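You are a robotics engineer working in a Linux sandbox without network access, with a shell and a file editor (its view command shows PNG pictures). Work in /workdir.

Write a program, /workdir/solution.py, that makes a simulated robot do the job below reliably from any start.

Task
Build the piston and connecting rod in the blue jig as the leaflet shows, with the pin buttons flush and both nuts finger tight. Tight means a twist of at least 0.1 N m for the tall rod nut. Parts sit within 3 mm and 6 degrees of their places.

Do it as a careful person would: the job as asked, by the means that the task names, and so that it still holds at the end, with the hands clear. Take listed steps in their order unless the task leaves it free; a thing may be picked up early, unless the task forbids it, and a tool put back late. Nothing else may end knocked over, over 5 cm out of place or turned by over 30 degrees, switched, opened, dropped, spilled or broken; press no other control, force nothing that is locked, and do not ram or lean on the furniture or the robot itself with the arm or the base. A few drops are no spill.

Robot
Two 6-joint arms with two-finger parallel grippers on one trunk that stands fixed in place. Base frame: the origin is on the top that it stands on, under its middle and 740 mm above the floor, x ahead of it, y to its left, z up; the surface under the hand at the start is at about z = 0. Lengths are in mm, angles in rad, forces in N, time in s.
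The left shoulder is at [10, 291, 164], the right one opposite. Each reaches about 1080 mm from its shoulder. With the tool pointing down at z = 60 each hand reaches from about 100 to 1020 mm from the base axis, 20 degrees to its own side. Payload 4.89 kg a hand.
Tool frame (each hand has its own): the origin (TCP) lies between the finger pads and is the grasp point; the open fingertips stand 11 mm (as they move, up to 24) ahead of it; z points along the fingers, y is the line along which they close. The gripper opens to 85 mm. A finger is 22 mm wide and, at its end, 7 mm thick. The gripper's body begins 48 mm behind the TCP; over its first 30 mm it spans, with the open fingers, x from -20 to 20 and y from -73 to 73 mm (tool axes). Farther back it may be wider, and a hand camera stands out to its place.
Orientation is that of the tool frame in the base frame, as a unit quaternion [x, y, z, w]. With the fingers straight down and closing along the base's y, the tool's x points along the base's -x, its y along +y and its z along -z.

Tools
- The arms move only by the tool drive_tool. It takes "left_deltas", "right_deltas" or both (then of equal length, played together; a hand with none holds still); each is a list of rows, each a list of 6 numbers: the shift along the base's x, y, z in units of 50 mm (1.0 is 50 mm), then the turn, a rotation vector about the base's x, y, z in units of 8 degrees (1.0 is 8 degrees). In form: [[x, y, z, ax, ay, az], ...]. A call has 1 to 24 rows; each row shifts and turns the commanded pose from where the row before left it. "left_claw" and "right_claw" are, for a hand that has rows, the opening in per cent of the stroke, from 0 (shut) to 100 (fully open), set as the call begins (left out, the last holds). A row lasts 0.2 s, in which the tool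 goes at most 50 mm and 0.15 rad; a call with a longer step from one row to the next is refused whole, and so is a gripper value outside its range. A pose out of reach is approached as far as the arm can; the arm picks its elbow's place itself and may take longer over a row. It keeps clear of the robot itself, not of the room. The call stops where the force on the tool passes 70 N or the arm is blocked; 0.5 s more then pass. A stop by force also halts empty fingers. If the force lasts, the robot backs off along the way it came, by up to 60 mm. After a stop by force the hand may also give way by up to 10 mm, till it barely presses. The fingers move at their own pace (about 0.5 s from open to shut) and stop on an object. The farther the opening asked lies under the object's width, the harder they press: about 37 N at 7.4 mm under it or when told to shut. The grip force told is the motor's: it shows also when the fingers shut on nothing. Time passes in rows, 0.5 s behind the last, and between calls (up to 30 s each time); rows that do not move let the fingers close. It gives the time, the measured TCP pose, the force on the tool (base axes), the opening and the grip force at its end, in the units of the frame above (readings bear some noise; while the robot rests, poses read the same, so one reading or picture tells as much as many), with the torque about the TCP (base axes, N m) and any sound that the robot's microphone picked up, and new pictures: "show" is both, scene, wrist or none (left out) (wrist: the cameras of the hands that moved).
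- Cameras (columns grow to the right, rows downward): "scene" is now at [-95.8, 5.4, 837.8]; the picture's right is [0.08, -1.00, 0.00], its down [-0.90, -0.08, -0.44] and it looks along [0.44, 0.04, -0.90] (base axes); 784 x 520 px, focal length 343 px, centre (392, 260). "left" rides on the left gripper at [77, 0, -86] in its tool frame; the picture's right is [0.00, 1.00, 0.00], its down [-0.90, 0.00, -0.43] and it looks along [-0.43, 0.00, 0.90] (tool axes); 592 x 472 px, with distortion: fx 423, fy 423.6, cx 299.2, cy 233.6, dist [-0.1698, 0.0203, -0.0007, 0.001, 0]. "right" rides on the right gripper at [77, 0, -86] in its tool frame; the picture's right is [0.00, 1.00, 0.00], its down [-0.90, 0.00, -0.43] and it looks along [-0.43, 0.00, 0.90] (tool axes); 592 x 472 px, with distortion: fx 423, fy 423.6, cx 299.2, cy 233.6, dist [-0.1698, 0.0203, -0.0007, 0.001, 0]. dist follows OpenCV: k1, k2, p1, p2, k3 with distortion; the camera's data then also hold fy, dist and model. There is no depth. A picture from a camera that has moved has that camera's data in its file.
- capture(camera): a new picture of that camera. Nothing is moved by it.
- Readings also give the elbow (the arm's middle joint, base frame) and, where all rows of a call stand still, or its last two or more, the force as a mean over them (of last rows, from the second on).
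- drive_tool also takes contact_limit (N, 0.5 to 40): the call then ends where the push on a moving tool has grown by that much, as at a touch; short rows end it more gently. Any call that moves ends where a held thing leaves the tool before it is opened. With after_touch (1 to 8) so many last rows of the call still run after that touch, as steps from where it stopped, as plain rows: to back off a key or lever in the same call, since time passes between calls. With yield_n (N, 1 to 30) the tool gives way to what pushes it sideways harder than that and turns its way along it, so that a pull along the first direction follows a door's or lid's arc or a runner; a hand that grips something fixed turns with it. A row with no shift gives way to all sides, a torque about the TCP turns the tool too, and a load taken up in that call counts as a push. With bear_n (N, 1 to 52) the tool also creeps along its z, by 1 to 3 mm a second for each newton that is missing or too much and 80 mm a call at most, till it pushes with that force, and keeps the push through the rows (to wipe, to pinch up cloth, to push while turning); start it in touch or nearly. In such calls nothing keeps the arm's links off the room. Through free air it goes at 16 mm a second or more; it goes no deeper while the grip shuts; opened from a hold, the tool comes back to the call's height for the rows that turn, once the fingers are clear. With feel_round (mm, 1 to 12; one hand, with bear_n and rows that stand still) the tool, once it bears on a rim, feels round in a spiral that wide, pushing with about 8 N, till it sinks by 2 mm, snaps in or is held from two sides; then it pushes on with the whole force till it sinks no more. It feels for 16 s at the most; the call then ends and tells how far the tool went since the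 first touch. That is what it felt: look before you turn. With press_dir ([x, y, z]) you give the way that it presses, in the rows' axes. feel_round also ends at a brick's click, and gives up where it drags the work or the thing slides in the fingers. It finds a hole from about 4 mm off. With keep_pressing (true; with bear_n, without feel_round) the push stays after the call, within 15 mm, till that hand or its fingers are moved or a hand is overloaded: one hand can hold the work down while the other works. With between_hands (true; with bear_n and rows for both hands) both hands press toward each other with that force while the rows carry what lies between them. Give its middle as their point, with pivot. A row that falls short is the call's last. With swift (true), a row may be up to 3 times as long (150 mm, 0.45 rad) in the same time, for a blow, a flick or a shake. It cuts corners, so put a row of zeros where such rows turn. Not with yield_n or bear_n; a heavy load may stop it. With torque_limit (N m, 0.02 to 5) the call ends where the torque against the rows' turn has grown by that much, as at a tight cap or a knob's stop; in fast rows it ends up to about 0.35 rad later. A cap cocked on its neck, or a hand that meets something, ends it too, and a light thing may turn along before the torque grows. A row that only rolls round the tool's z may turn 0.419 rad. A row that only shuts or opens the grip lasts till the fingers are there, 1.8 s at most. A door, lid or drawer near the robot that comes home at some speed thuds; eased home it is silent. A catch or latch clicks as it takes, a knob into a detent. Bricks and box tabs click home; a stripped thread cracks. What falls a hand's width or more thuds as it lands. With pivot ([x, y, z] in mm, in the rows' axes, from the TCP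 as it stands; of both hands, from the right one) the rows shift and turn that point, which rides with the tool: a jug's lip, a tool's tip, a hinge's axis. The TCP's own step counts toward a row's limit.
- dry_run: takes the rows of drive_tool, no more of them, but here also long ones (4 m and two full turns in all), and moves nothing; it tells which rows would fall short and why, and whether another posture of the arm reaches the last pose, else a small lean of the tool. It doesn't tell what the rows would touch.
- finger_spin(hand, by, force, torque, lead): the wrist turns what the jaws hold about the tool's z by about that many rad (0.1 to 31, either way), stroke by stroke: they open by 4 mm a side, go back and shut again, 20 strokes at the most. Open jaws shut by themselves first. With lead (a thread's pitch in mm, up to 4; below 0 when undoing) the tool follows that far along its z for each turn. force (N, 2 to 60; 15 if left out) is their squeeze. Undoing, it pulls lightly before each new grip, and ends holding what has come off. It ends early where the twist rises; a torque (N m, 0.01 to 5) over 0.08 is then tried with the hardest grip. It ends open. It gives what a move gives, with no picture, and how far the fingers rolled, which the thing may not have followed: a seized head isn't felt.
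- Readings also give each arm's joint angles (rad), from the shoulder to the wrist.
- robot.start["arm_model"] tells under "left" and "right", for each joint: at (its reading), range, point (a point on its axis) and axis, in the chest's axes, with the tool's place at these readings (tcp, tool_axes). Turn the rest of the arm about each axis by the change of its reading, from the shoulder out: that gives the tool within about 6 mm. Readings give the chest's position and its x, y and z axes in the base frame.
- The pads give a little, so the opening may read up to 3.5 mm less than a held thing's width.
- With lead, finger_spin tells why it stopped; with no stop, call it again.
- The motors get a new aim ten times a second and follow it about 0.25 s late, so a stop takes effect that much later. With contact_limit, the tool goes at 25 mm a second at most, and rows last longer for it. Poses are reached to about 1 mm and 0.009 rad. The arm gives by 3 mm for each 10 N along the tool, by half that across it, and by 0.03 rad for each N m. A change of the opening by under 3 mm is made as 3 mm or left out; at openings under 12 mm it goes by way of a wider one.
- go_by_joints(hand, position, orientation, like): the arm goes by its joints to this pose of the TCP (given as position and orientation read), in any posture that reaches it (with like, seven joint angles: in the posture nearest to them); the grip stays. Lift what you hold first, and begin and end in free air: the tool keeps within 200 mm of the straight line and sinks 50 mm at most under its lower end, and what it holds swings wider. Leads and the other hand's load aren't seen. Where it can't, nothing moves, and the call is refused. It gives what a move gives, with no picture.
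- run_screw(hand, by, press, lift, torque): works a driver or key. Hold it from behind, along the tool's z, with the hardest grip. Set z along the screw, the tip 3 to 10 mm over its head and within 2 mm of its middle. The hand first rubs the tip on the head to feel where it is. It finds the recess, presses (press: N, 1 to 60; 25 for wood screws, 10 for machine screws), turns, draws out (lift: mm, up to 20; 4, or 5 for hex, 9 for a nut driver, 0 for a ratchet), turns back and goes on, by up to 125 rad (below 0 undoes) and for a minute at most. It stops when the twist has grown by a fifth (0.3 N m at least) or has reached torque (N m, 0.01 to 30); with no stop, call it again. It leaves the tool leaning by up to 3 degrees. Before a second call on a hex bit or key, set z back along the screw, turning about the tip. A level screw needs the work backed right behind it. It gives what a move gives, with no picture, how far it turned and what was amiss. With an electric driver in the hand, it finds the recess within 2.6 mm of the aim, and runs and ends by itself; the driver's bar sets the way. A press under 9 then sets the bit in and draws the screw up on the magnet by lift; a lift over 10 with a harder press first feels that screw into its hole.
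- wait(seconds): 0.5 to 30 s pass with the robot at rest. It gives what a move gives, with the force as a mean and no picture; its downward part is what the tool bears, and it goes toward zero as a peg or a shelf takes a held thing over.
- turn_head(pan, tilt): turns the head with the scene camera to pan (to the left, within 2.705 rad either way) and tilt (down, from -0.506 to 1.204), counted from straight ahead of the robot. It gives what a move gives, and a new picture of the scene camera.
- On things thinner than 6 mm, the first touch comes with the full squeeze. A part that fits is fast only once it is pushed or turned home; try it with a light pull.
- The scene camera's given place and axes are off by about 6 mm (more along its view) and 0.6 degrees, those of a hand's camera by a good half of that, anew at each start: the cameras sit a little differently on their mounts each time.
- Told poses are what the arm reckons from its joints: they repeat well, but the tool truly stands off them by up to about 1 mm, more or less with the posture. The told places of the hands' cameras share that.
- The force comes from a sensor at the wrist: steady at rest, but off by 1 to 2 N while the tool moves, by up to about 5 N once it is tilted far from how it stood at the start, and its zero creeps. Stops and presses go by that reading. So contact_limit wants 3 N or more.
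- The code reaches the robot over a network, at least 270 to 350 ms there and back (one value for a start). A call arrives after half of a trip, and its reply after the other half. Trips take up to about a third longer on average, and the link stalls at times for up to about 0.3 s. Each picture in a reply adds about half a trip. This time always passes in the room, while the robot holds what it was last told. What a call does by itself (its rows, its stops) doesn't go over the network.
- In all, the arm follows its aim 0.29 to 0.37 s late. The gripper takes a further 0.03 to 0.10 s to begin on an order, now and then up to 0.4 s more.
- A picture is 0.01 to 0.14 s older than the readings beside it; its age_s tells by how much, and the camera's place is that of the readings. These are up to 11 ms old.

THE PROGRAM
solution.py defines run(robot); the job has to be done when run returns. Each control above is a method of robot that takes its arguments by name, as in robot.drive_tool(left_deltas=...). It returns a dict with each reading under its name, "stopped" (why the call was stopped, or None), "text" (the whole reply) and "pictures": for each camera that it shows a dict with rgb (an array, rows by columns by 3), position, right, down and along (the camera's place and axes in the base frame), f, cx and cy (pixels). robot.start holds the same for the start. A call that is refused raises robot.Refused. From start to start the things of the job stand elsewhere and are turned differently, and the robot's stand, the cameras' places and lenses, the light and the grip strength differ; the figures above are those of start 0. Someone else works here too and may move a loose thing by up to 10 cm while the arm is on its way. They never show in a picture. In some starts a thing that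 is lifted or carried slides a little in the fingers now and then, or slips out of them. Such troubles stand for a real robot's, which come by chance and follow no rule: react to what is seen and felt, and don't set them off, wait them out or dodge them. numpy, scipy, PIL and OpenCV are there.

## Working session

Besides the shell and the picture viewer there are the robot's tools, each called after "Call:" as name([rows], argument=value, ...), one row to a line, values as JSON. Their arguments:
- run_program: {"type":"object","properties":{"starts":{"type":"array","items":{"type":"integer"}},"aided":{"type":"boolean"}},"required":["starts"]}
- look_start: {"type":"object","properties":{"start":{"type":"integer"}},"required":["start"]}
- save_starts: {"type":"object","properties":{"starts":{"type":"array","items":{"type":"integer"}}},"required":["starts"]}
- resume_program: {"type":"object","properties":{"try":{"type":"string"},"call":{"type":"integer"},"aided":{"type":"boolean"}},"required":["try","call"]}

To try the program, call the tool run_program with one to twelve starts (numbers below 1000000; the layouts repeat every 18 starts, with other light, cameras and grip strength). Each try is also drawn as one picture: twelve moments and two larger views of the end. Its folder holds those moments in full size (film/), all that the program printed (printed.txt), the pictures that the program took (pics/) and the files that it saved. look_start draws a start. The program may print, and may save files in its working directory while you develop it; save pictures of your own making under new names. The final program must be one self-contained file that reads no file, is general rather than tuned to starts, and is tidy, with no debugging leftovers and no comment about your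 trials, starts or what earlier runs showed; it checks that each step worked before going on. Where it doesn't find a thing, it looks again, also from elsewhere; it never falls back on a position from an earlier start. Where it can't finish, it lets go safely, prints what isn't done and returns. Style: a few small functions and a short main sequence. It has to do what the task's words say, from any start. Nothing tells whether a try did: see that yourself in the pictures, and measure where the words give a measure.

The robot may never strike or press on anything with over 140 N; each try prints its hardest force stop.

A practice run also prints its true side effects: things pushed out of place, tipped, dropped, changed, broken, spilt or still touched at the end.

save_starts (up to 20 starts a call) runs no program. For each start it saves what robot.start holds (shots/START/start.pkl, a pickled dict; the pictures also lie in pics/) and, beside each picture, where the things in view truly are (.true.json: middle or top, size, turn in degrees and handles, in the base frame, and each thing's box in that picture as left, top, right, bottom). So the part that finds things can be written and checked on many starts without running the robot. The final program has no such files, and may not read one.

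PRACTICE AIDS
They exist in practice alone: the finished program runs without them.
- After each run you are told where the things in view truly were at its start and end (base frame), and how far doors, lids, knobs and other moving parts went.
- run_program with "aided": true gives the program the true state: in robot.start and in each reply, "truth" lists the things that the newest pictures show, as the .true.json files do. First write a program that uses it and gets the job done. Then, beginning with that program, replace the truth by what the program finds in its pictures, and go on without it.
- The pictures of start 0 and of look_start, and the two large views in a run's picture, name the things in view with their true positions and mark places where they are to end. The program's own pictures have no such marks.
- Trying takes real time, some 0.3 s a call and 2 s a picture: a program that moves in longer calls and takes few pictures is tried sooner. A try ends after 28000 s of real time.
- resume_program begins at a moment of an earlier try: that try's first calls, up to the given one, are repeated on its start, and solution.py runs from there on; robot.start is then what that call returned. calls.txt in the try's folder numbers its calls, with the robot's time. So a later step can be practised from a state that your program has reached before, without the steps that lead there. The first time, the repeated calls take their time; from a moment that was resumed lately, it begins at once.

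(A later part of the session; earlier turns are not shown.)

```bash
cd /workdir; cat src/30_vision.py src/35_search.py
```

```text
# ---------------------------------------------------------------- pictures

class View:
    """A picture with its camera; `blind` holds triangles of what stands before the scene."""

    def __init__(self, picture):
        u, _, vt = np.linalg.svd(np.array([picture["right"], picture["down"], picture["along"]]).T)
        self.pose = self.told = frame(picture["position"], u @ vt)
        self.focus = np.array([picture["f"], picture.get("fy", picture["f"])])
        self.centre = np.array([picture["cx"], picture["cy"]]) - 0.5
        self.lens = np.array(picture.get("dist", np.zeros(5)), float)
        self.image = cv2.GaussianBlur(np.asarray(picture["rgb"], np.float32), (0, 0), 0.7)
        self.blind, self.field = np.zeros((0, 3, 3)), None

    @property
    def eye(self):
        return self.pose[:3, 3]

    def project(self, points):
        q = (points - self.eye) @ self.pose[:3, :3]
        x = q[..., :2] / np.maximum(q[..., 2:], 1.0)
        r2 = np.minimum((x * x).sum(-1, keepdims=True), 2.0)
        k1, k2, skew = self.lens[0], self.lens[1], self.lens[[3, 2]]
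        return (x * (1 + k1 * r2 + k2 * r2 * r2 + 2 * (x @ skew)[..., None]) + r2 * skew) * self.focus + self.centre

    def on_level(self, pixels, z):
        """The points at height z that these pixels look at."""
        flat = (np.asarray(pixels, float).reshape(-1, 1, 2) - self.centre) / self.focus
        flat = cv2.undistortPointsIter(flat, np.eye(3), self.lens, None, None, (3, 20, 1e-8))[:, 0]
        rays = np.c_[flat, np.ones(len(flat))] @ self.pose[:3, :3].T
        return self.eye + rays * (z - self.eye[2]) / np.minimum(rays[:, 2:], -0.05)

    def frames(self, points, margin=3):
        pixels = self.project(points)
        inside = (pixels > margin) & (pixels < np.array(self.image.shape[1::-1]) - 1 - margin)
        return inside.all(-1) & ((points - self.eye) @ self.pose[:3, 2] > 20)

    def sample(self, pixels):
        pixels = pixels.astype(np.float32)
        return cv2.remap(self.image, pixels[..., 0], pixels[..., 1], cv2.INTER_LINEAR,
                         borderMode=cv2.BORDER_REPLICATE)


def hidden(eye, points, triangles):
    """Which of the points lie behind one of the triangles."""
    a, b, c = (triangles - eye).astype(np.float32).transpose(1, 0, 2)
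    rays = (points - eye - 0.6 * unit(points - eye)).astype(np.float32)
    volume = (np.cross(a, b) * c).sum(1)
    solid = abs(volume) > 1e-2
    u, v, w = (rays @ (np.cross(p, q)[solid] / volume[solid, None]).T for p, q in ((a, b), (b, c), (c, a)))
    return ((np.minimum(np.minimum(u, v), w) > 0) & (u + v + w > 1)).any(1)


def outline(view, solid, cover=Shape(), gap=3.0):
    """Points on the edges of a solid that the view shows, `gap` pixels apart, and their directions."""
    a, b, n1, n2 = solid.edges.transpose(1, 0, 2)
    front1, front2 = ((view.eye - a) * n1).sum(1) > 0, ((view.eye - a) * n2).sum(1) > 0
    shown = np.where(solid.sharp, front1 | front2, front1 != front2)
    a, b = a[shown], b[shown]
    length = np.clip(norm(view.project(a) - view.project(b), axis=1), 1e-6, 700)
    ends = np.r_[0, np.cumsum(length)]
    marks = np.arange(gap / 2, ends[-1], gap)
    edge = np.searchsorted(ends, marks) - 1
    points = a[edge] + (b - a)[edge] * ((marks - ends[edge]) / length[edge])[:, None]
    keep = view.frames(points)
    keep[keep] = ~hidden(view.eye, points[keep], np.r_[solid.triangles, cover.triangles, view.blind])
    return points[keep], unit(b - a)[edge[keep]]


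def across(view, points, directions):
    """The pixels of points on edges, and the edges' normals in the picture."""
    pixels = view.project(points)
    return pixels, unit(view.project(points + 0.2 * directions) - pixels)[:, ::-1] * (1, -1)


def edge_offsets(view, pixels, normals, reach):
    """How far along each normal the likeliest edge in the picture lies, and how clear it is (0 to 1)."""
    span = np.arange(-reach - 1.5, reach + 1.51, 0.5)
    line = pixels[:, None] + normals[:, None] * span[:, None]
    profile = sum(view.sample(line + normals[:, None, ::-1] * (k, -k)) for k in (-1.5, 0, 1.5)) / 3
    slope = norm(profile[:, 2:] - profile[:, :-2], axis=2)
    low, mid, high, span = slope[:, :-2], slope[:, 1:-1], slope[:, 2:], span[2:-2]
    merit = (mid >= low) * (mid > high) * np.sqrt(mid) * np.exp(-0.5 * (span / (0.6 * reach)) ** 2)
    best = np.arange(len(pixels)), merit.argmax(1)
    low, mid, high = low[best], mid[best], high[best]
    offsets = span[best[1]] + np.clip(0.25 * (low - high) / np.minimum(low + high - 2 * mid, -1e-6), -0.5, 0.5)
    return offsets, np.clip((mid - 2) / 8, 0, 1) * (merit[best] > 0)


def edge_support(view, points, directions, shifts):
    """For each of the shifts, how many of these edge points it lays on edges in the picture."""
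    if len(points) == 0:
        return np.zeros(len(shifts))
    normals = 2 * across(view, points, directions)[1]
    pixels = view.project(points + shifts[:, None])
    return np.clip(norm(view.sample(pixels + normals) - view.sample(pixels - normals), axis=2) / 20, 0, 1).sum(1)


def slid(shape, pose, views, cover, axes, span):
    """The pose, shifted along two axes to where the shape fits best."""
    shifts = np.mgrid[-span:span:21j, -span:span:21j].reshape(2, -1).T @ axes
    support = sum(edge_support(view, *outline(view, shape.at(pose), cover, 5), shifts) for view in views)
    return shift(*shifts[np.argmax((support + 1) * (1 - 0.1 * norm(shifts, axis=1) / span))]) @ pose


def edge_equations(view, points, directions, pivot, reach):
    """For a twist about `pivot`: how it moves edge points in the picture, how far they should go, and weights."""
    if len(points) < 3:
        return np.zeros((0, 6)), np.zeros(0), np.zeros(0)
    pixels, normals = across(view, points, directions)
    local = apply(inv(pivot), points)
    slopes = [((view.project(apply(pivot @ twist(0.01 * e), local)) - pixels) * normals).sum(1) / 0.01
              for e in np.eye(6)]
    return (np.array(slopes).T,) + edge_offsets(view, pixels, normals, reach)


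def solve_robustly(slopes, offsets, weights, reach, spread, so_far):
    """The step that best closes the offsets, heeding outliers little and the total's expected spread."""
    stiffness = 1 / np.maximum(spread, 1e-4) ** 2
    step = np.zeros(len(spread))
    for _ in range(6):
        w = 0.3 * weights / (1 + ((offsets - slopes @ step) / (0.3 * reach)) ** 2) ** 2
        step = np.linalg.solve(slopes.T @ (slopes * w[:, None]) + np.diag(stiffness),
                               slopes.T @ (w * offsets) - stiffness * so_far)
    return step


def fit(shape, pose, views, spread, cover=Shape(), reaches=(5, 4, 3, 2, 2), pivot=np.eye(4)):
    """Moves a shape onto the edges in the views; `spread` is how far each twist about `pivot` may go.

    Gives the pose and the share of the shape's edges that the views bear out."""
    total = np.zeros(6)
    for reach in reaches:
        solid = shape.at(pose)
        rows = [edge_equations(view, *outline(view, solid, cover), pose @ pivot, reach) for view in views]
        slopes, offsets, weights = (np.concatenate(part) for part in zip(*rows))
        if len(offsets) < 10:
            return pose, 0.0
        step = solve_robustly(slopes, offsets, weights, reach, np.array(spread, float), total)
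        pose, total = pose @ pivot @ twist(step) @ inv(pivot), total + step
    return pose, weights[abs(offsets - slopes @ step) < 1].sum() / (len(weights) + 10)


def refit(shape, pose, views, spread, cover, pivot, axes, span):
    """Fits a shape where it is expected, unless it fits clearly better after a shift along the two axes."""
    here, there = (fit(shape, start, views, spread, cover, pivot=pivot)
                   for start in (pose, slid(shape, pose, views, cover, axes, span)))
    return there if there[1] > here[1] + 0.05 else here


# ---------------------------------------------------------------- finding things

UPRIGHT, ON_END, OVERTURNED = np.eye(4), turn("x", 90), turn("x", 180)

# The ways in which a thing can rest, each with the turn about z after which it looks the same.
RESTS = {
    "jig": [(UPRIGHT, 180)], "rack": [(UPRIGHT, 180)],
    "pin board": [(UPRIGHT, 360)], "bearing board": [(UPRIGHT, 360)],
    "piston": [(UPRIGHT, 180), (OVERTURNED, 1), (ON_END, 360), (turn("y", 90), 360)],
    "rod": [(turn("x", 89), 360)],
    "pin": [(UPRIGHT, 180), (ON_END, 1)],
    "button": [(ON_END, 1), (turn("x", -14), 360)],
    "shell": [(UPRIGHT, 180), (OVERTURNED, 180), (ON_END, 360)],
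    "gauge": [(UPRIGHT, 180), (ON_END, 1)],
    "cap": [(UPRIGHT, 180), (OVERTURNED, 180), (ON_END, 360)],
    "nut": [(UPRIGHT, 60), (OVERTURNED, 1), (turn("x", 98), 360)],
}
FLAT, LEANING, LEVEL = (5, 5, 1, 0.01, 0.01, 8), (5, 5, 4, 8, 8, 8), np.eye(3)[:2]
FIXTURES = ("jig", "leaflet", "rack", "pin board", "bearing board")
FEET = sum((lathe([(radius, 0), (radius, 100)]).at(shift(x, y)) for x, y, radius in
            ((0, 0, 50), (60, 420, 95), (60, -420, 95))), Shape())
BENCH = np.array([[-330.0, -560.0], [760.0, 560.0]])


def middle(shape):
    return (shape.triangles.min((0, 1)) + shape.triangles.max((0, 1))) / 2


def resting(shape, attitude):
    """The pose of a shape that lies in this attitude on z = 0, with its middle over the origin."""
    points = apply(attitude, shape.triangles.reshape(-1, 3))
    return shift(*-(points.min(0) + points.max(0))[:2] / 2, -points[:, 2].min()) @ attitude


def edge_field(view):
    """A view's edges on a map of the table round the camera's foot: doubled direction times clarity; sight."""
    coarse = np.mgrid[-395:396:10, -395:396:10, 0:1].T[0] * view.eye[2] / 300 + view.eye * (1, 1, 0)
    points = coarse.reshape(-1, 3)
    seen = (view.frames(points) & ~hidden(view.eye, points, view.blind)).reshape(80, 80, 1)
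    fine = cv2.resize(np.dstack([view.project(coarse), seen]).astype(np.float32), (800, 800))
    picture, seen = view.sample(fine[..., :2]), fine[..., 2] > 0.95
    gx, gy = (cv2.Sobel(picture, cv2.CV_32F, *axis, scale=1 / 8) for axis in ((1, 0), (0, 1)))
    cosine, sine = (gx * gx - gy * gy).sum(2), (2 * gx * gy).sum(2)
    power = np.hypot(cosine, sine) + 1e-6
    clarity = np.clip((np.sqrt(power) - 2) / 7, 0, 1) * seen / power
    return (127 * np.dstack([cosine * clarity, sine * clarity, seen])).astype(np.int8)


def height_map(solid):
    """Gives a function that tells how high the solid stands over points of the table."""
    top = np.zeros((np.ptp(BENCH, axis=0)[::-1] / 2).astype(int), np.float32)
    for corners in solid.triangles[np.argsort(solid.triangles[..., 2].max(1))]:
        cv2.fillConvexPoly(top, np.round((corners[:, :2] - BENCH[0]) / 2).astype(np.int32), corners[:, 2].max())

    def height_at(points):
        cells = np.clip(np.round((points[..., :2] - BENCH[0]) / 2).astype(int), 0, np.array(top.shape[::-1]) - 1)
        return top[cells[..., 1], cells[..., 0]]
    return height_at


class Chart:
    """A grid over a part of the table, on which the edges of all views are laid at any level."""

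    def __init__(self, views, corners, cell):
        self.origin, self.cell = corners[0], cell
        self.size = tuple(int(n) for n in (corners[1] - corners[0]) / cell)
        self.fields, self.levels = [], {}
        for view in views:
            view.field = edge_field(view) if view.field is None else view.field
            side = int(800 / max(300 * cell / view.eye[2], 1))
            field = cv2.resize(view.field.astype(np.float32) / 127, (side, side), interpolation=cv2.INTER_AREA)
            field = cv2.GaussianBlur(field, (0, 0), 0.4 if side == 800 else 0.7)
            field[..., :2] /= np.maximum(np.hypot(field[..., :1], field[..., 1:2]), min(side / 640, 1))
            self.fields.append((view.eye, field))

    def edges_at(self, z):
        if z not in self.levels:
            total = np.zeros(self.size[::-1] + (3,), np.float32)
            for eye, field in self.fields:
                scale = len(field) * 0.375 / max(eye[2] - z, 1)
                onto = np.c_[np.eye(2) * scale * self.cell, (self.origin - eye[:2]) * scale + (len(field) - 1) / 2]
                total += cv2.warpAffine(field, onto, self.size, flags=cv2.INTER_LINEAR | cv2.WARP_INVERSE_MAP)
            self.levels[z] = [np.pad(total[..., k] / (total[..., 2] + 0.4), 40) for k in (0, 1)]
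        return self.levels[z]

    def match(self, points, directions):
        """How well edges at these points are borne out, with the origin over each cell."""
        score = np.zeros(self.size[::-1], np.float32)
        for point, angle in zip(points, 2 * np.arctan2(directions[:, 1], directions[:, 0])):
            x, y = np.round(point[:2] / self.cell).astype(int) + 40
            level = round(point[2] / (2 * self.cell)) * 2 * self.cell
            for edges, share in zip(self.edges_at(level), (-np.cos(angle), -np.sin(angle))):
                cv2.scaleAdd(edges[y:y + self.size[1], x:x + self.size[0]], share / len(points), score, score)
        return score


def top_view(solid, cell):
    """Points on the level edges that a solid shows from above, and their directions."""
    above = View(dict(rgb=np.zeros((200, 200)), position=(0, 0, 3000), right=(1, 0, 0), down=(0, -1, 0),
                      along=(0, 0, -1), f=3000 / cell, cx=100, cy=100))
    points, directions = outline(above, solid, gap=1.2)
    level = np.flatnonzero(abs(directions[:, 2]) < 0.5)
    level = level[::1 + len(level) // 70]
    return points[level], directions[level]


def likely_poses(shape, rests, floors, views, ground, corners):
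    """The poses at which a resting shape fits the views' edges best, where the ground leaves room for it.

    Each comes with a handicap, which is for lying in an unusual way."""
    radius = norm(np.ptp(shape.triangles, axis=(0, 1))[:2]) / 2
    chart = Chart(views, corners, np.clip(radius / 20, 1.5, 6))
    top, found = ground(chart.origin + chart.cell * np.indices(chart.size).T), []
    for (attitude, period), floor in product(rests, floors):
        room = cv2.erode(abs(top - floor), np.ones((3, 3))) < 4
        if not room.any():
            continue
        rest, handicap = shift(z=floor) @ resting(shape, attitude), 0.1 * (attitude is not rests[0][0])
        points, directions = top_view(shape.at(rest), chart.cell)
        turns = [turn("z", yaw) for yaw in np.arange(0, period, np.degrees(1.8 * chart.cell / radius))]
        best, which = np.zeros_like(top), np.zeros(top.shape, int)
        for index, turned in enumerate(turns):
            score = chart.match(apply(turned, points), apply(turned, directions))
            which[score > best], best = index, np.maximum(best, score)
        best *= room
        for _ in range(5):
            _, score, _, cell = cv2.minMaxLoc(best)
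            place = shift(*chart.origin + chart.cell * np.array(cell)) @ turns[which[cell[::-1]]]
            found.append((score - handicap / 2, place @ rest, handicap))
            cv2.circle(best, cell, 6, 0, -1)
    return [entry[1:] for entry in sorted(found, key=lambda entry: -entry[0])[:8] if entry[0] > 0.05]


def level_pivot(shape, pose):
    """The base's axes at the middle of a shape, in the shape's frame."""
    return frame(middle(shape), pose[:3, :3].T)


def fit_resting(shape, pose, views, cover, may_lean, span=6):
    """Fits a shape without tilting it, unless a lean fits clearly better."""
    pose, pivot = slid(shape, pose, views, cover, LEVEL, span), level_pivot(shape, pose)
    flat = fit(shape, pose, views, FLAT, cover, pivot=pivot)
    leaning = fit(shape, flat[0], views, LEANING, cover, (6, 5, 4, 3, 2, 2), pivot) if may_lean else flat
    return leaning if leaning[1] > flat[1] + 0.07 else flat


def locate(name, shape, views, cover, corners=BENCH, haunts=()):
    """Where in the views a thing rests, among the things in `cover`, and how well it fits there.

    It may rest on the table, on a board or at one of its haunts."""
    loose, ground = kind_of(name) not in FIXTURES, height_map(cover + FEET)

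    def tried(pose, handicap, free=True):
        place = apply(pose, middle(shape))
        near = sorted((view for view in views if view.frames(place)), key=lambda view: norm(view.eye - place))[:5]
        pose, quality = fit_resting(shape, pose, near, cover, loose, 6 if loose else 16) if near else (pose, 0)
        points = skin_at(name, pose)
        sunk = free and np.mean(np.maximum(points[:, 2], 0) < ground(points) - 3) > 0.15
        return 0 if sunk else quality - handicap, pose, handicap, free

    guesses = likely_poses(shape, RESTS[kind_of(name)], (0, 11) if loose else (0,), views, ground, corners)
    found = [tried(*guess) for guess in guesses] + [tried(pose, 0, False) for pose in haunts]
    for _, pose, *rest in sorted(found, key=lambda entry: -entry[0])[:2]:
        pivot = level_pivot(shape, pose)
        found += [tried(pose @ pivot @ turn("z", yaw) @ inv(pivot), *rest) for yaw in (-10, 0, 10)]
    quality, pose = max(found, key=lambda entry: entry[0], default=(0, np.eye(4)))[:2]
    return pose, quality


def locate_leaflet(view):
    """The pose at which the leaflet's face is best seen as a white sheet on a darker ground, and how well."""
    def border(margin):
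        u, v = 210 + margin, 153 + margin
        corners = np.array([(-u, -v), (u, -v), (u, v), (-u, v)])
        y, up = np.linspace(corners, np.roll(corners, 1, 0), 8, endpoint=False).reshape(-1, 2).T
        return np.c_[0.5 * up - 20, y, 0.866 * up + 132]

    places = np.mgrid[120:720:12, -300:300:12, 0:1].reshape(3, -1).T
    best = np.eye(4), 0.0
    for yaw in np.r_[-30:31:3, 150:211:3]:
        inside, outside = (view.sample(view.project(apply(turn("z", yaw), border(margin) + places[:, None]))).min(2)
                           for margin in (-8, 14))
        score = np.clip((inside - outside) / 40, -1, 1).mean(1)
        if score.max() > best[1]:
            best = turn("z", yaw) @ shift(*places[score.argmax()]), score.max()
    return best


def pad_edges(view):
    """Points on those edges of the finger pads that their own camera sees best, and their directions."""
    ends = np.array([(11, 6.5, -34), (11, 6.5, -4), (11, 1.4, -35), (11, 1.4, -4), (-11, 0, -34), (-11, 0, -4),
                     (11, 1.5, -3.7), (11, 6.5, -3.7), (11, 2, -37.6), (11, 6.5, -37.6), (-8, 0, 0), (8, 0, 0)])
    ends += (0, view.opening / 2, tip_reach(view.opening))
    ends = apply(view.tool, np.r_[ends, ends * (1, -1, 1)])
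    return np.linspace(ends[::2], ends[1::2], 8).reshape(-1, 3), np.tile(unit(ends[1::2] - ends[::2]), (8, 1))


def calibrate(views, jig):
    """How a hand's camera sits off its told place, from its pads and the jig. Gives that and the jig's pose."""
    shifts = np.mgrid[-9:9:0.8, -9:9:0.8, -16:16:0.8].reshape(3, -1).T
    support = sum(edge_support(view, *pad_edges(view), shifts @ view.told[:3, :3].T) for view in views[:3])
    total, spread = np.r_[-shifts[support.argmax()], np.zeros(7)], np.array([4, 4, 4, 0.4, 0.4, 0.4, 20, 20, 3, 10])
    for view in views:
        view.pose = view.told @ twist(total[:6])
    jig = slid(SHAPES["jig"], jig, views, Shape(), LEVEL, 15)
    for reach in (6, 5, 4, 3, 2, 2):
        rows = []
        for view in views:
            view.pose = view.told @ twist(total[:6])
            edges = outline(view, SHAPES["jig"].at(jig))
            slopes, offsets, weights = edge_equations(view, *edges, view.pose, reach)
            rows.append((np.c_[-slopes, edge_equations(view, *edges, jig, reach)[0][:, [0, 1, 2, 5]]], offsets, weights))
            slopes, offsets, weights = edge_equations(view, *pad_edges(view), view.pose, min(reach, 4))
            rows.append((np.c_[-slopes, np.zeros((len(slopes), 4))], offsets, weights))
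        step = solve_robustly(*(np.concatenate(part) for part in zip(*rows)), reach, spread, total)
        total, jig = total + step, jig @ shift(*step[6:9]) @ turn("z", step[9])
    return twist(total[:6]), jig
```

```bash
cd /workdir; cat src/40_arms.py src/50_find.py src/60_plan.py
```

```text
# ---------------------------------------------------------------- moving and looking

ROW_UNITS = np.array([50, 50, 50, 8, 8, 8])
ASIDE, FAR_ASIDE, PARKING_HEIGHT = 20, 120, 600


class Arm:
    """One arm, with what it was last told, what it holds and how its camera sits."""

    def __init__(self, robot, side):
        self.robot, self.side, self.reading = robot, side, robot.start
        self.bias, self.mount = np.eye(4), np.eye(4)
        self.aim, self.opening = self.pose, self.width
        self.holds = self.grip = self.exit = None
        self.busy = False

    @property
    def pose(self):
        axes = Rotation.from_quat(self.reading[self.side + "_orientation"]).as_matrix()
        return self.bias @ frame(self.reading[self.side + "_position"], axes)

    @property
    def width(self):
        return self.reading[self.side + "_width"]

    @property
    def parked(self):
        return posture_of(self.side, self.aim)[2] > PARKING_HEIGHT - 30

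    @property
    def load(self):
        """The box about the held part, in the tool's frame."""
        if self.holds is None:
            return None
        points = skin_at(self.holds, inv(self.grip))[:, :3]
        return np.c_[points.min(0) - 2, points.max(0) + 2].ravel()

    def rows(self, poses):
        steps = [step_between(a, b) / ROW_UNITS for a, b in zip([self.aim] + poses, poses)]
        return {self.side + "_deltas": np.array(steps).tolist()}

    def drive(self, poses, opening=None, **limits):
        """Plays one row for each pose. Gives the reason if the robot stopped."""
        self.opening = self.opening if opening is None else min(opening, WIDE_OPEN)
        claw = {self.side + "_claw": 100 * self.opening / WIDE_OPEN} if opening is not None else {}
        self.reading = self.robot.drive_tool(**self.rows(poses), **claw, **limits)
        miss = step_between(poses[-1], self.pose)
        lost = self.reading["stopped"] or norm(miss[:3]) > 3 or norm(miss[3:]) > 2
        self.aim = self.pose if lost else stepped(poses[-1], miss * (0 if limits else 0.5))
        watch(self, poses, limits)  # dev
        return self.reading["stopped"]

    def glide(self, poses, pace=45, **limits):
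        """Moves through the poses on straight lines. Gives the reason if the robot stopped."""
        poses = [p for a, b in zip([self.aim] + poses, poses) for p in line(a, b, pace)]
        while poses:
            poses = line(self.aim, poses[0], 49) + poses[1:]
            if self.drive(poses[:24], **limits):
                return self.reading["stopped"]
            poses = poses[24:]
        return None

    def move(self, poses, pace=45, **limits):
        """Glides to the last pose, or raises a setback."""
        stopped = self.glide(poses, pace, **limits)
        if stopped or apart(self.pose, poses[-1])[0] > 5:
            raise Setback(f"the {self.side} arm did not get there ({(stopped or 'it fell short')[:100]})")

    def settle(self, pose):
        for _ in range(3):
            if any(np.greater(apart(self.pose, pose), (0.6, 0.5))):
                self.move([pose], 10)

    def set_jaws(self, opening):
        self.drive([self.aim], opening)

    def back_off(self):
        """Leaves a tight place by the way that was noted on entering it."""
        if self.exit is not None:
            self.glide([self.exit], 5, contact_limit=25)
        self.exit, self.busy = None, False

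    def fault(self, poses):
        """Why the arm could not go through the poses, if so."""
        try:
            reply = self.robot.dry_run(**self.rows(poses))
        except self.robot.Refused as refusal:
            return str(refusal)
        return None if "every row is in reach" in reply else reply["text"]


class Cell:
    """The two arms and what is known of the things about them."""

    def __init__(self, robot):
        self.robot = robot
        self.arms = [Arm(robot, side) for side in SIDES]
        self.things, self.last_seen = {}, {}
        self.kept, self.built = list(KEPT), []

    def parts_in(self, holder):
        return [name for name in self.kept if KEPT[name][0] == holder]

    def place(self, name, pose):
        self.things[name] = self.last_seen[name] = pose
        for part in self.parts_in(name):
            self.place(part, pose @ KEPT[part][1])

    def forget(self, name):
        self.kept = [part for part in self.kept if part != name]
        for thing in [name] + self.parts_in(name):
            self.things.pop(thing, None)

    def shape(self, name):
        """A thing's shape, with the parts that it keeps."""
        return sum((shape_of(part).at(KEPT[part][1]) for part in self.parts_in(name)), shape_of(name))

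    def solid(self, names=None, without=()):
        """The known things, or some of them, as one shape."""
        names = self.things if names is None else names
        return sum((shape_of(name).at(self.things[name]) for name in names if name not in without), Shape())

    def other(self, arm):
        return self.arms[arm is self.arms[0]]

    def free_arms(self):
        return [arm for arm in self.arms if not arm.busy and arm.holds is None]

    def parking(self, arm, swing):
        """Where a hand will be once it has been asked to swing aside."""
        now = posture_of(arm.side, arm.aim)[0]
        swing = min(swing, swing_limits(arm.side, arm.aim, self.things)[1] - 3)
        if arm.busy or arm.parked and now > swing - 3:
            return arm.aim
        return pose_of(arm.side, (max(swing, now), 330, PARKING_HEIGHT, 0, 0, 0))

    def room(self, arm, swing=FAR_ASIDE, without=()):
        """The room that an arm has once the other has swung aside; with no swing, the other stays."""
        other = self.other(arm)
        things = {name: pose for name, pose in self.things.items() if name not in without}
        return Room(arm.side, swing_limits(arm.side, arm.aim, things), things,
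                    links(other.side, other.aim if swing is None else self.parking(other, swing)))

    def look(self, arm):
        view = View(self.robot.capture(camera=arm.side)["pictures"][arm.side])
        view.opening, view.tool = arm.width, arm.bias @ view.told @ inv(CAMERA)
        view.pose = arm.bias @ view.told @ arm.mount
        bars = MAST + links(arm.side, arm.pose)[:3] + links(self.other(arm).side, self.other(arm).pose)
        keep(view, arm, self)  # dev
        view.blind = sum((bar(*link) for link in bars), finger_shape(arm.width).at(view.tool)).triangles
        return view


def cheapest(options, surcharge):
    """Yields options by cost plus surcharge. They come sorted by cost; few surcharges get worked out."""
    waiting = []
    for index, (cost, *option) in enumerate(options):
        while waiting and waiting[0][0] <= cost:
            yield heapq.heappop(waiting)[2]
        cost += surcharge(*option)
        if cost < np.inf:
            heapq.heappush(waiting, (cost, index, option))
    yield from (option for _, _, option in sorted(waiting))


def by_cost(options):
    return sorted(options, key=lambda option: option[0])


def follow(arm, route, opening=None):
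    """Goes up first, so that the corner is not cut and the jaws open in free air."""
    if apart(arm.aim, route[0])[0] > 3:
        arm.move(route[:1])
    if opening is not None and opening != arm.opening:
        arm.set_jaws(opening)
    arm.move(route[1:])


def park(cell, arm, swing=ASIDE):
    goal = cell.parking(arm, swing)
    if goal is not arm.aim:
        route = cell.room(arm, None).route(arm.aim, goal, arm.width, arm.load)
        if route is None:
            raise Setback(f"the {arm.side} arm has no way out")
        follow(arm, route)


def travel(cell, arm, goal, opening=None, then=()):
    """Takes the hand to the goal, provided that it can go on to the poses in `then`. Tells whether it did."""
    width = arm.width if opening is None else opening
    for swing in (ASIDE, FAR_ASIDE):
        room = cell.room(arm, swing)
        route = room.route(arm.aim, goal, width, arm.load)
        if route is None or any(room.clearance(pose, width) == -99 for pose in then):
            continue
        park(cell, cell.other(arm), swing)
        trial = route[:1] + route[-2:0:-(len(route) // 5 + 1)][::-1] + [goal]
        for pose in then:
            leg = across_to(arm.side, trial[-1], pose)
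            trial += leg[::-max(len(leg) // 4 + 1, 6)][::-1]
        fault = arm.fault(trial[:24])
        if fault is None:
            follow(arm, route, opening)
            return True
        note("fault", arm.side, fault[:150])  # dev
        if "other arm" not in fault:
            break
    return False


def look_at(cell, target, distance, yaw=None, slant=0, arms=None):
    """A picture of the target, taken as nearly as can be with the hand at this yaw and the sight at this slant."""
    def camera_stops(arm):
        room, roll = cell.room(arm), posture_of(arm.side, arm.aim)[5]
        for turned, slanted in product(range(0, 360, 30), {slant, 0, 20, 35}):
            sight = frame(target) @ turn("z", turned) @ turn("y", -slanted) @ shift(z=distance)
            pose = sight @ turn("y", 15) @ DOWN @ frame(-CAMERA[:3, 3])
            change = abs(posture_of(arm.side, pose)[5] - roll) / 8 if yaw is None else abs(wrap(turned - yaw))
            yield change + abs(slanted - slant) + effort(arm, target), arm, room, pose, sight[:3, 3]

    def blocked(arm, room, pose, eye):
        sight = np.c_[np.linspace(0.9 * target + 0.1 * eye, eye, 12), np.zeros(12)]
        free = (room.clearance(pose, WIDE_OPEN) > 22
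                and ball_gap(sight, np.r_[room.robot, balls_along(links(arm.side, pose)[:3])]) > 10)
        return 100 * hidden(eye, target[None] + (0, 0, 8), cover)[0] if free else np.inf

    cover = cell.solid().triangles
    stops = by_cost(stop for arm in arms or cell.free_arms() for stop in camera_stops(arm))
    for arm, _, pose, _ in islice(cheapest(stops, blocked), 12):
        if travel(cell, arm, pose, WIDE_OPEN):
            return [cell.look(arm)]
    return []


def effort(arm, place):
    """The cost of using this arm at this place: for coming out of its parking, and for reaching across."""
    return 30 * arm.parked + 0.2 * max(-place[1] * SIDES[arm.side], 0)


# ---------------------------------------------------------------- getting to know the bench

INNER_STOPS, OUTER_STOPS = (np.array([(390, y, 0), (110, y, 0), (110, -y, 0), (390, -y, 0)], float) for y in (110, 330))
CERTAIN, SURE, LIKELY = 0.55, 0.4, 0.22


def around(place, span):
    return np.clip(place[:2] + np.array([[-span], [span]]), *BENCH)


def tour(cell, stops, arms=None):
    return [view for stop in stops for view in look_at(cell, stop, 430, arms=arms)]


def searches(cell, name):
    """Where to look for a thing next, and which part of the bench to search then: near its last place, then all."""
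    if name in cell.last_seen:
        place = np.r_[np.clip(cell.last_seen[name][:2, 3], *BENCH), 0]
        yield [place], around(place, 140)
        yield [place + step for step in ((90, 90, 0), (-90, 90, 0), (-90, -90, 0), (90, -90, 0))], around(place, 260)
    yield np.r_[OUTER_STOPS[:2], INNER_STOPS, OUTER_STOPS[2:]], BENCH
    yield [np.array([x, y, 0.0]) for x, y in ((560, -330), (250, -220), (-120, -150), (-120, 150), (250, 220), (560, 330))], BENCH


def find(cell, name, views, haunts=()):
    """Finds a thing in the views or in new ones, which it adds to them. Unless it is certain, it looks closely."""
    shape, cover = cell.shape(name), cell.solid()
    for stops, corners in chain([((), BENCH)] if views else [], searches(cell, name)):
        views += tour(cell, stops)
        for _ in range(2):
            pose, quality = locate(name, shape, views, cover, corners, haunts)
            note("locate", name, pose, quality)  # dev
            if quality < LIKELY:
                break
            if quality < CERTAIN or len(stops):
                place, distance = apply(pose, middle(shape)), 200 + np.ptp(shape.triangles, axis=(0, 1)).max()
                close = [view for yaw in (-60, 60) for view in look_at(cell, place, distance, yaw, 20)]
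                views += close
                pose, quality = locate(name, shape, close, cover, around(place, 20), haunts)
                note("closely", name, pose, quality)  # dev
            if quality > SURE:
                return cell.place(name, pose)
    raise Unfinished(f"the {name} was not found")


def set_up(cell, arm, views):
    """Finds how an arm's camera sits and how the arm errs, so that it sees the jig at its place on z = 0."""
    jig, new = cell.things["jig"], []
    for yaw, slant in ((-80, 30), (0, 10), (80, 30), (-150 * SIDES[arm.side], 20)):
        new += look_at(cell, jig[:3, 3] + (0, 0, 60), 360, yaw, slant, [arm])
    mount, seen = calibrate(new, jig) if len(new) > 1 else (None, None)
    if mount is None or fit(SHAPES["jig"], seen, new, [0.01] * 6, reaches=(2,))[1] < SURE:
        raise Setback(f"the {arm.side} camera does not agree with the jig")
    if views:
        cell.place("jig", shift(z=-seen[2, 3]) @ seen)
    arm.mount, arm.bias = mount, frame(cell.things["jig"][:3, 3] - seen[:3, 3])
    arm.aim = arm.bias @ arm.aim
    note("set up", arm.side, seen, arm.bias[:3, 3])  # dev
    for view in views + new:
        view.pose, view.field = arm.bias @ view.told @ mount, None
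    return views + new


def find_jig(cell, arm):
    """Finds the leaflet and the jig roughly, with one arm. Gives the views."""
    cell.place("leaflet", locate_leaflet(View(cell.robot.start["pictures"]["scene"]))[0])
    views = []
    for stops in (INNER_STOPS, INNER_STOPS * (1, 0, 1) + (60, 0, 0)):
        views += tour(cell, stops * (1, SIDES[arm.side], 1), [arm])
        pose, quality = locate("jig", SHAPES["jig"], views, cell.solid(["leaflet"]))
        note("jig", pose, quality)  # dev
        if quality > LIKELY:
            cell.place("jig", pose)
            return views
    raise Unfinished("the jig was not found")


def survey(cell):
    """Finds all things. The arm that is turned farther inward begins, as the rack may stand by a shoulder."""
    first, second = sorted(cell.arms, key=lambda arm: posture_of(arm.side, arm.aim)[0])
    for arm in cell.arms:
        arm.aim, arm.bias, arm.mount = inv(arm.bias) @ arm.aim, np.eye(4), np.eye(4)
    cell.things.clear()
    park(cell, second)
    views = set_up(cell, first, find_jig(cell, first))
    second.busy = True
    find(cell, "rack", views)
    second.busy = False
    views += set_up(cell, second, [])
    views += tour(cell, OUTER_STOPS * (1, SIDES[second.side], 1))
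    cell.place("leaflet", fit_resting(SHAPES["leaflet"], cell.things["leaflet"], views, Shape(), False, 20)[0])
    for name in ("bearing board", "pin board", "piston", "cap", "first nut", "second nut"):
        find(cell, name, views)
    jig = cell.things["jig"]
    if (inv(jig) @ cell.things["pin board"])[1, 3] > 0:
        cell.place("jig", jig @ turn("z", 180))
    return True


# ---------------------------------------------------------------- choosing grasps

# A grasp is the tool's pose in a part's frame, with the part's width there and the opening to come with.
Grasp = namedtuple("Grasp", "pose width opening cost")
# A goal is a pose for a part, the way from there to where it sets out, and the things to take sight on.
Goal = namedtuple("Goal", "pose way guides cost")

HOVER, SPARE, MOST_TILT = 40, 8, 50
HALF_TURNS = [UPRIGHT, turn("z", 180)]
ROLLS = [turn("y", angle) for angle in range(0, 360, 30)]
ROUND_ABOUT = {"pin": 1, "button": 1, "gauge": 1, "nut": 2}
SYMMETRIES = {"piston": HALF_TURNS, "rod": HALF_TURNS, "shell": HALF_TURNS, "cap": HALF_TURNS, "button": ROLLS,
              "pin": [a @ b for a in HALF_TURNS for b in ROLLS], "gauge": [a @ b for a in HALF_TURNS for b in ROLLS],
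              "nut": [turn("z", angle) for angle in range(0, 360, 60)]}

# Where a part can be pinched: point, turn of the closing line from y, width, how far the tips go past the
# point, how far the pads may be set off to the side, cost.
PINCHES = {
    "piston": [((0, 0, z), yaw, 56, 8, (0,), abs(yaw) / 2) for z in (38, 12) for yaw in (0, -20, 20, -55, 55, 90)],
    "rod": [((0, 0, -2.5), 90, 74, 3, (0, -8, 8), 0), ((0, 0, -10), 90, 74, 3, (0, -8, 8), 20)],
    "pin": [((0, -13, 0), 90, 14, 4, (-7, 7), 0)],
    "button": [((0, 1.2, 0), 90, 14, 2.5, (-8.5, 8.5), 0)],
    "shell": [((x, 0, z), 0, 25.2, 2.2, (0, -7, 7), abs(x)) for x, z in arc(20, 210, 330, 5)],
    "gauge": [((0, 0, 0), 0, 26, 5, (0,), 0), ((0, -6, 0), 90, 33.4, 4, (0, -7, 7), 30)],
    "cap": [((0, 0, 29), 0, 20, 4, (0,), 0), ((0, 0, 31), 0, 20, 4, (0, -7, 7), 8), ((0, 0, 10), 90, 73.4, 3, (0, -8, 8), 25)],
    "nut": [((0, 0, 11.5), 0, 13, 4, (0, -7, 7), 0), ((0, 0, 10), 90, 15, 3, (0, -7, 7), 50)],
}


@cache
def grasps_of(kind):
    grasps = {}
    for (point, yaw, width, depth, offsets, cost), same in product(PINCHES[kind], SYMMETRIES[kind]):
        for swing, offset, flip in product(range(0, 360, 15), offsets, HALF_TURNS):
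            pose = (same @ frame(point) @ turn("z", yaw) @ DOWN @ turn("y", swing)
                    @ shift(offset, 0, depth - tip_reach(width)) @ flip)
            for spare, extra in ((14, 0), (7, 10)):
                grasps[np.round(pose * 20).astype(int).tobytes(), spare] = Grasp(
                    pose, width, min(width + spare, WIDE_OPEN), cost + extra + abs(offset))
    return list(grasps.values())


def variants(name, goals):
    """The goals in all turns in which the part looks the same."""
    return [goal._replace(pose=goal.pose @ same) for goal in goals for same in SYMMETRIES[kind_of(name)]]


def tilts(parts, grips):
    """The tool's tilt for each pose of a part and each grip; infinite where it is too much."""
    angles = np.degrees(np.arccos(np.clip(-np.array(parts)[:, 2, :3] @ np.array(grips)[:, :3, 2].T, -1, 1)))
    return np.where(angles < MOST_TILT + 3 * (len(grips) == 1), angles, np.inf)


def taking_cost(room, tool, grasp):
    hover = tool @ shift(z=-HOVER)
    return room.crowding([tool, tool @ shift(z=-15), hover, shift(z=60) @ hover], grasp.opening)


def putting_cost(room, goal, grip, width, least=0.3):
    tool = goal.pose @ grip
    way_in = [frame(share * goal.way) @ tool for share in (0, 1, 0.5, 0.2)]
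    way_out = [tool, tool @ shift(z=-HOVER), shift(z=60) @ tool @ shift(z=-HOVER)]
    cost = room.crowding(way_in, width, least)
    return cost + room.crowding(way_out, min(width + SPARE, WIDE_OPEN), least) if cost < np.inf else cost


def plans(cell, name, goals, arms):
    """Yields arm, grasp and goal by which a part can be taken from where it is to a goal, the best first."""
    part, goals = cell.things[name], variants(name, goals)
    grasps = grasps_of(kind_of(name))
    costs = tilts([part], [grasp.pose for grasp in grasps])[0] + [grasp.cost for grasp in grasps]
    grasps, costs = [grasp for grasp, cost in zip(grasps, costs) if cost < np.inf], costs[costs < np.inf]
    costs = (costs + tilts([goal.pose for goal in goals], [grasp.pose for grasp in grasps])
             + [[goal.cost + 0.05 * apart(part, goal.pose)[1]] for goal in goals])
    costs = np.array([costs + effort(arm, part[:3, 3]) for arm in arms])
    order = np.argsort(costs, axis=None)[:min(np.isfinite(costs).sum(), 100000)]
    rooms = {arm: (cell.room(arm), cell.room(arm, without=[name])) for arm in arms}

    @cache
    def at_source(arm, index):
        tool, grasp = part @ grasps[index].pose, grasps[index]
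        cost = taking_cost(rooms[arm][0], tool, grasp)
        return cost + rooms[arm][1].crowding([tool], grasp.width) if cost < np.inf else cost

    def surcharge(arm, goal, index):
        cost = at_source(arm, index)
        return cost + putting_cost(rooms[arm][1], goal, *grasps[index][:2]) if cost < np.inf else cost

    options = ((costs[a, g, k], arms[a], goals[g], k) for a, g, k in zip(*np.unravel_index(order, costs.shape)))
    return ((arm, grasps[index], goal) for arm, goal, index in cheapest(options, surcharge))


def placings(cell, arm, goals):
    """Yields the goals that the held part can be taken to, the best first."""
    goals, room, part = variants(arm.holds, goals), cell.room(arm), arm.pose @ inv(arm.grip)
    costs = tilts([goal.pose for goal in goals], [arm.grip])[:, 0]
    options = by_cost((cost + goal.cost + 0.05 * apart(part, goal.pose)[1], goal)
                      for cost, goal in zip(costs, goals) if cost < np.inf)
    return (goal for goal, in cheapest(options, lambda goal: putting_cost(room, goal, arm.grip, arm.width, -1)))


def spare_goals(cell, name, final):
    """Places to set a part down at, in order to take it anew: the better, the more it lies as it finally shall."""
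    kind, shape = kind_of(name), shape_of(name)
    spots = np.mgrid[150:411:20, -330:331:20].reshape(2, -1).T
    taken = np.concatenate([skin_at(*thing)[:, :2] for thing in cell.things.items() if thing[0] != name])
    free = cdist(spots, taken).min(1) - norm(np.ptp(shape.triangles, axis=(0, 1))) / 2
    costs = np.where(free > 15, 2000 / np.clip(free, 15, 70) + 0.1 * norm(spots - (330, 0), axis=1), np.inf)
    goals = []
    for _ in range(5):
        spot, cost = spots[costs.argmin()], costs.min()
        costs[norm(spots - spot, axis=1) < 90] = np.inf
        for (attitude, _), yaw in product(RESTS[kind], range(0, 360, 30)):
            upward = max((attitude @ same)[2, :3] @ final.pose[2, :3] for same in SYMMETRIES[kind])
            goals.append(Goal(shift(*spot) @ turn("z", yaw) @ resting(shape, attitude), np.array([0, 0, 25]), [],
                              cost + 2.5 * np.degrees(np.arccos(np.clip(upward, -1, 1)))))
    if name in KEPT and kind != "button" and KEPT[name][0] in cell.things:
        holder, seat = KEPT[name]
        goals.append(Goal(cell.things[holder] @ seat, np.array([0, 0, 115 if kind == "rod" else 35]), [holder], 0))
    return [goal for goal in goals if goal.cost < np.inf]
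```

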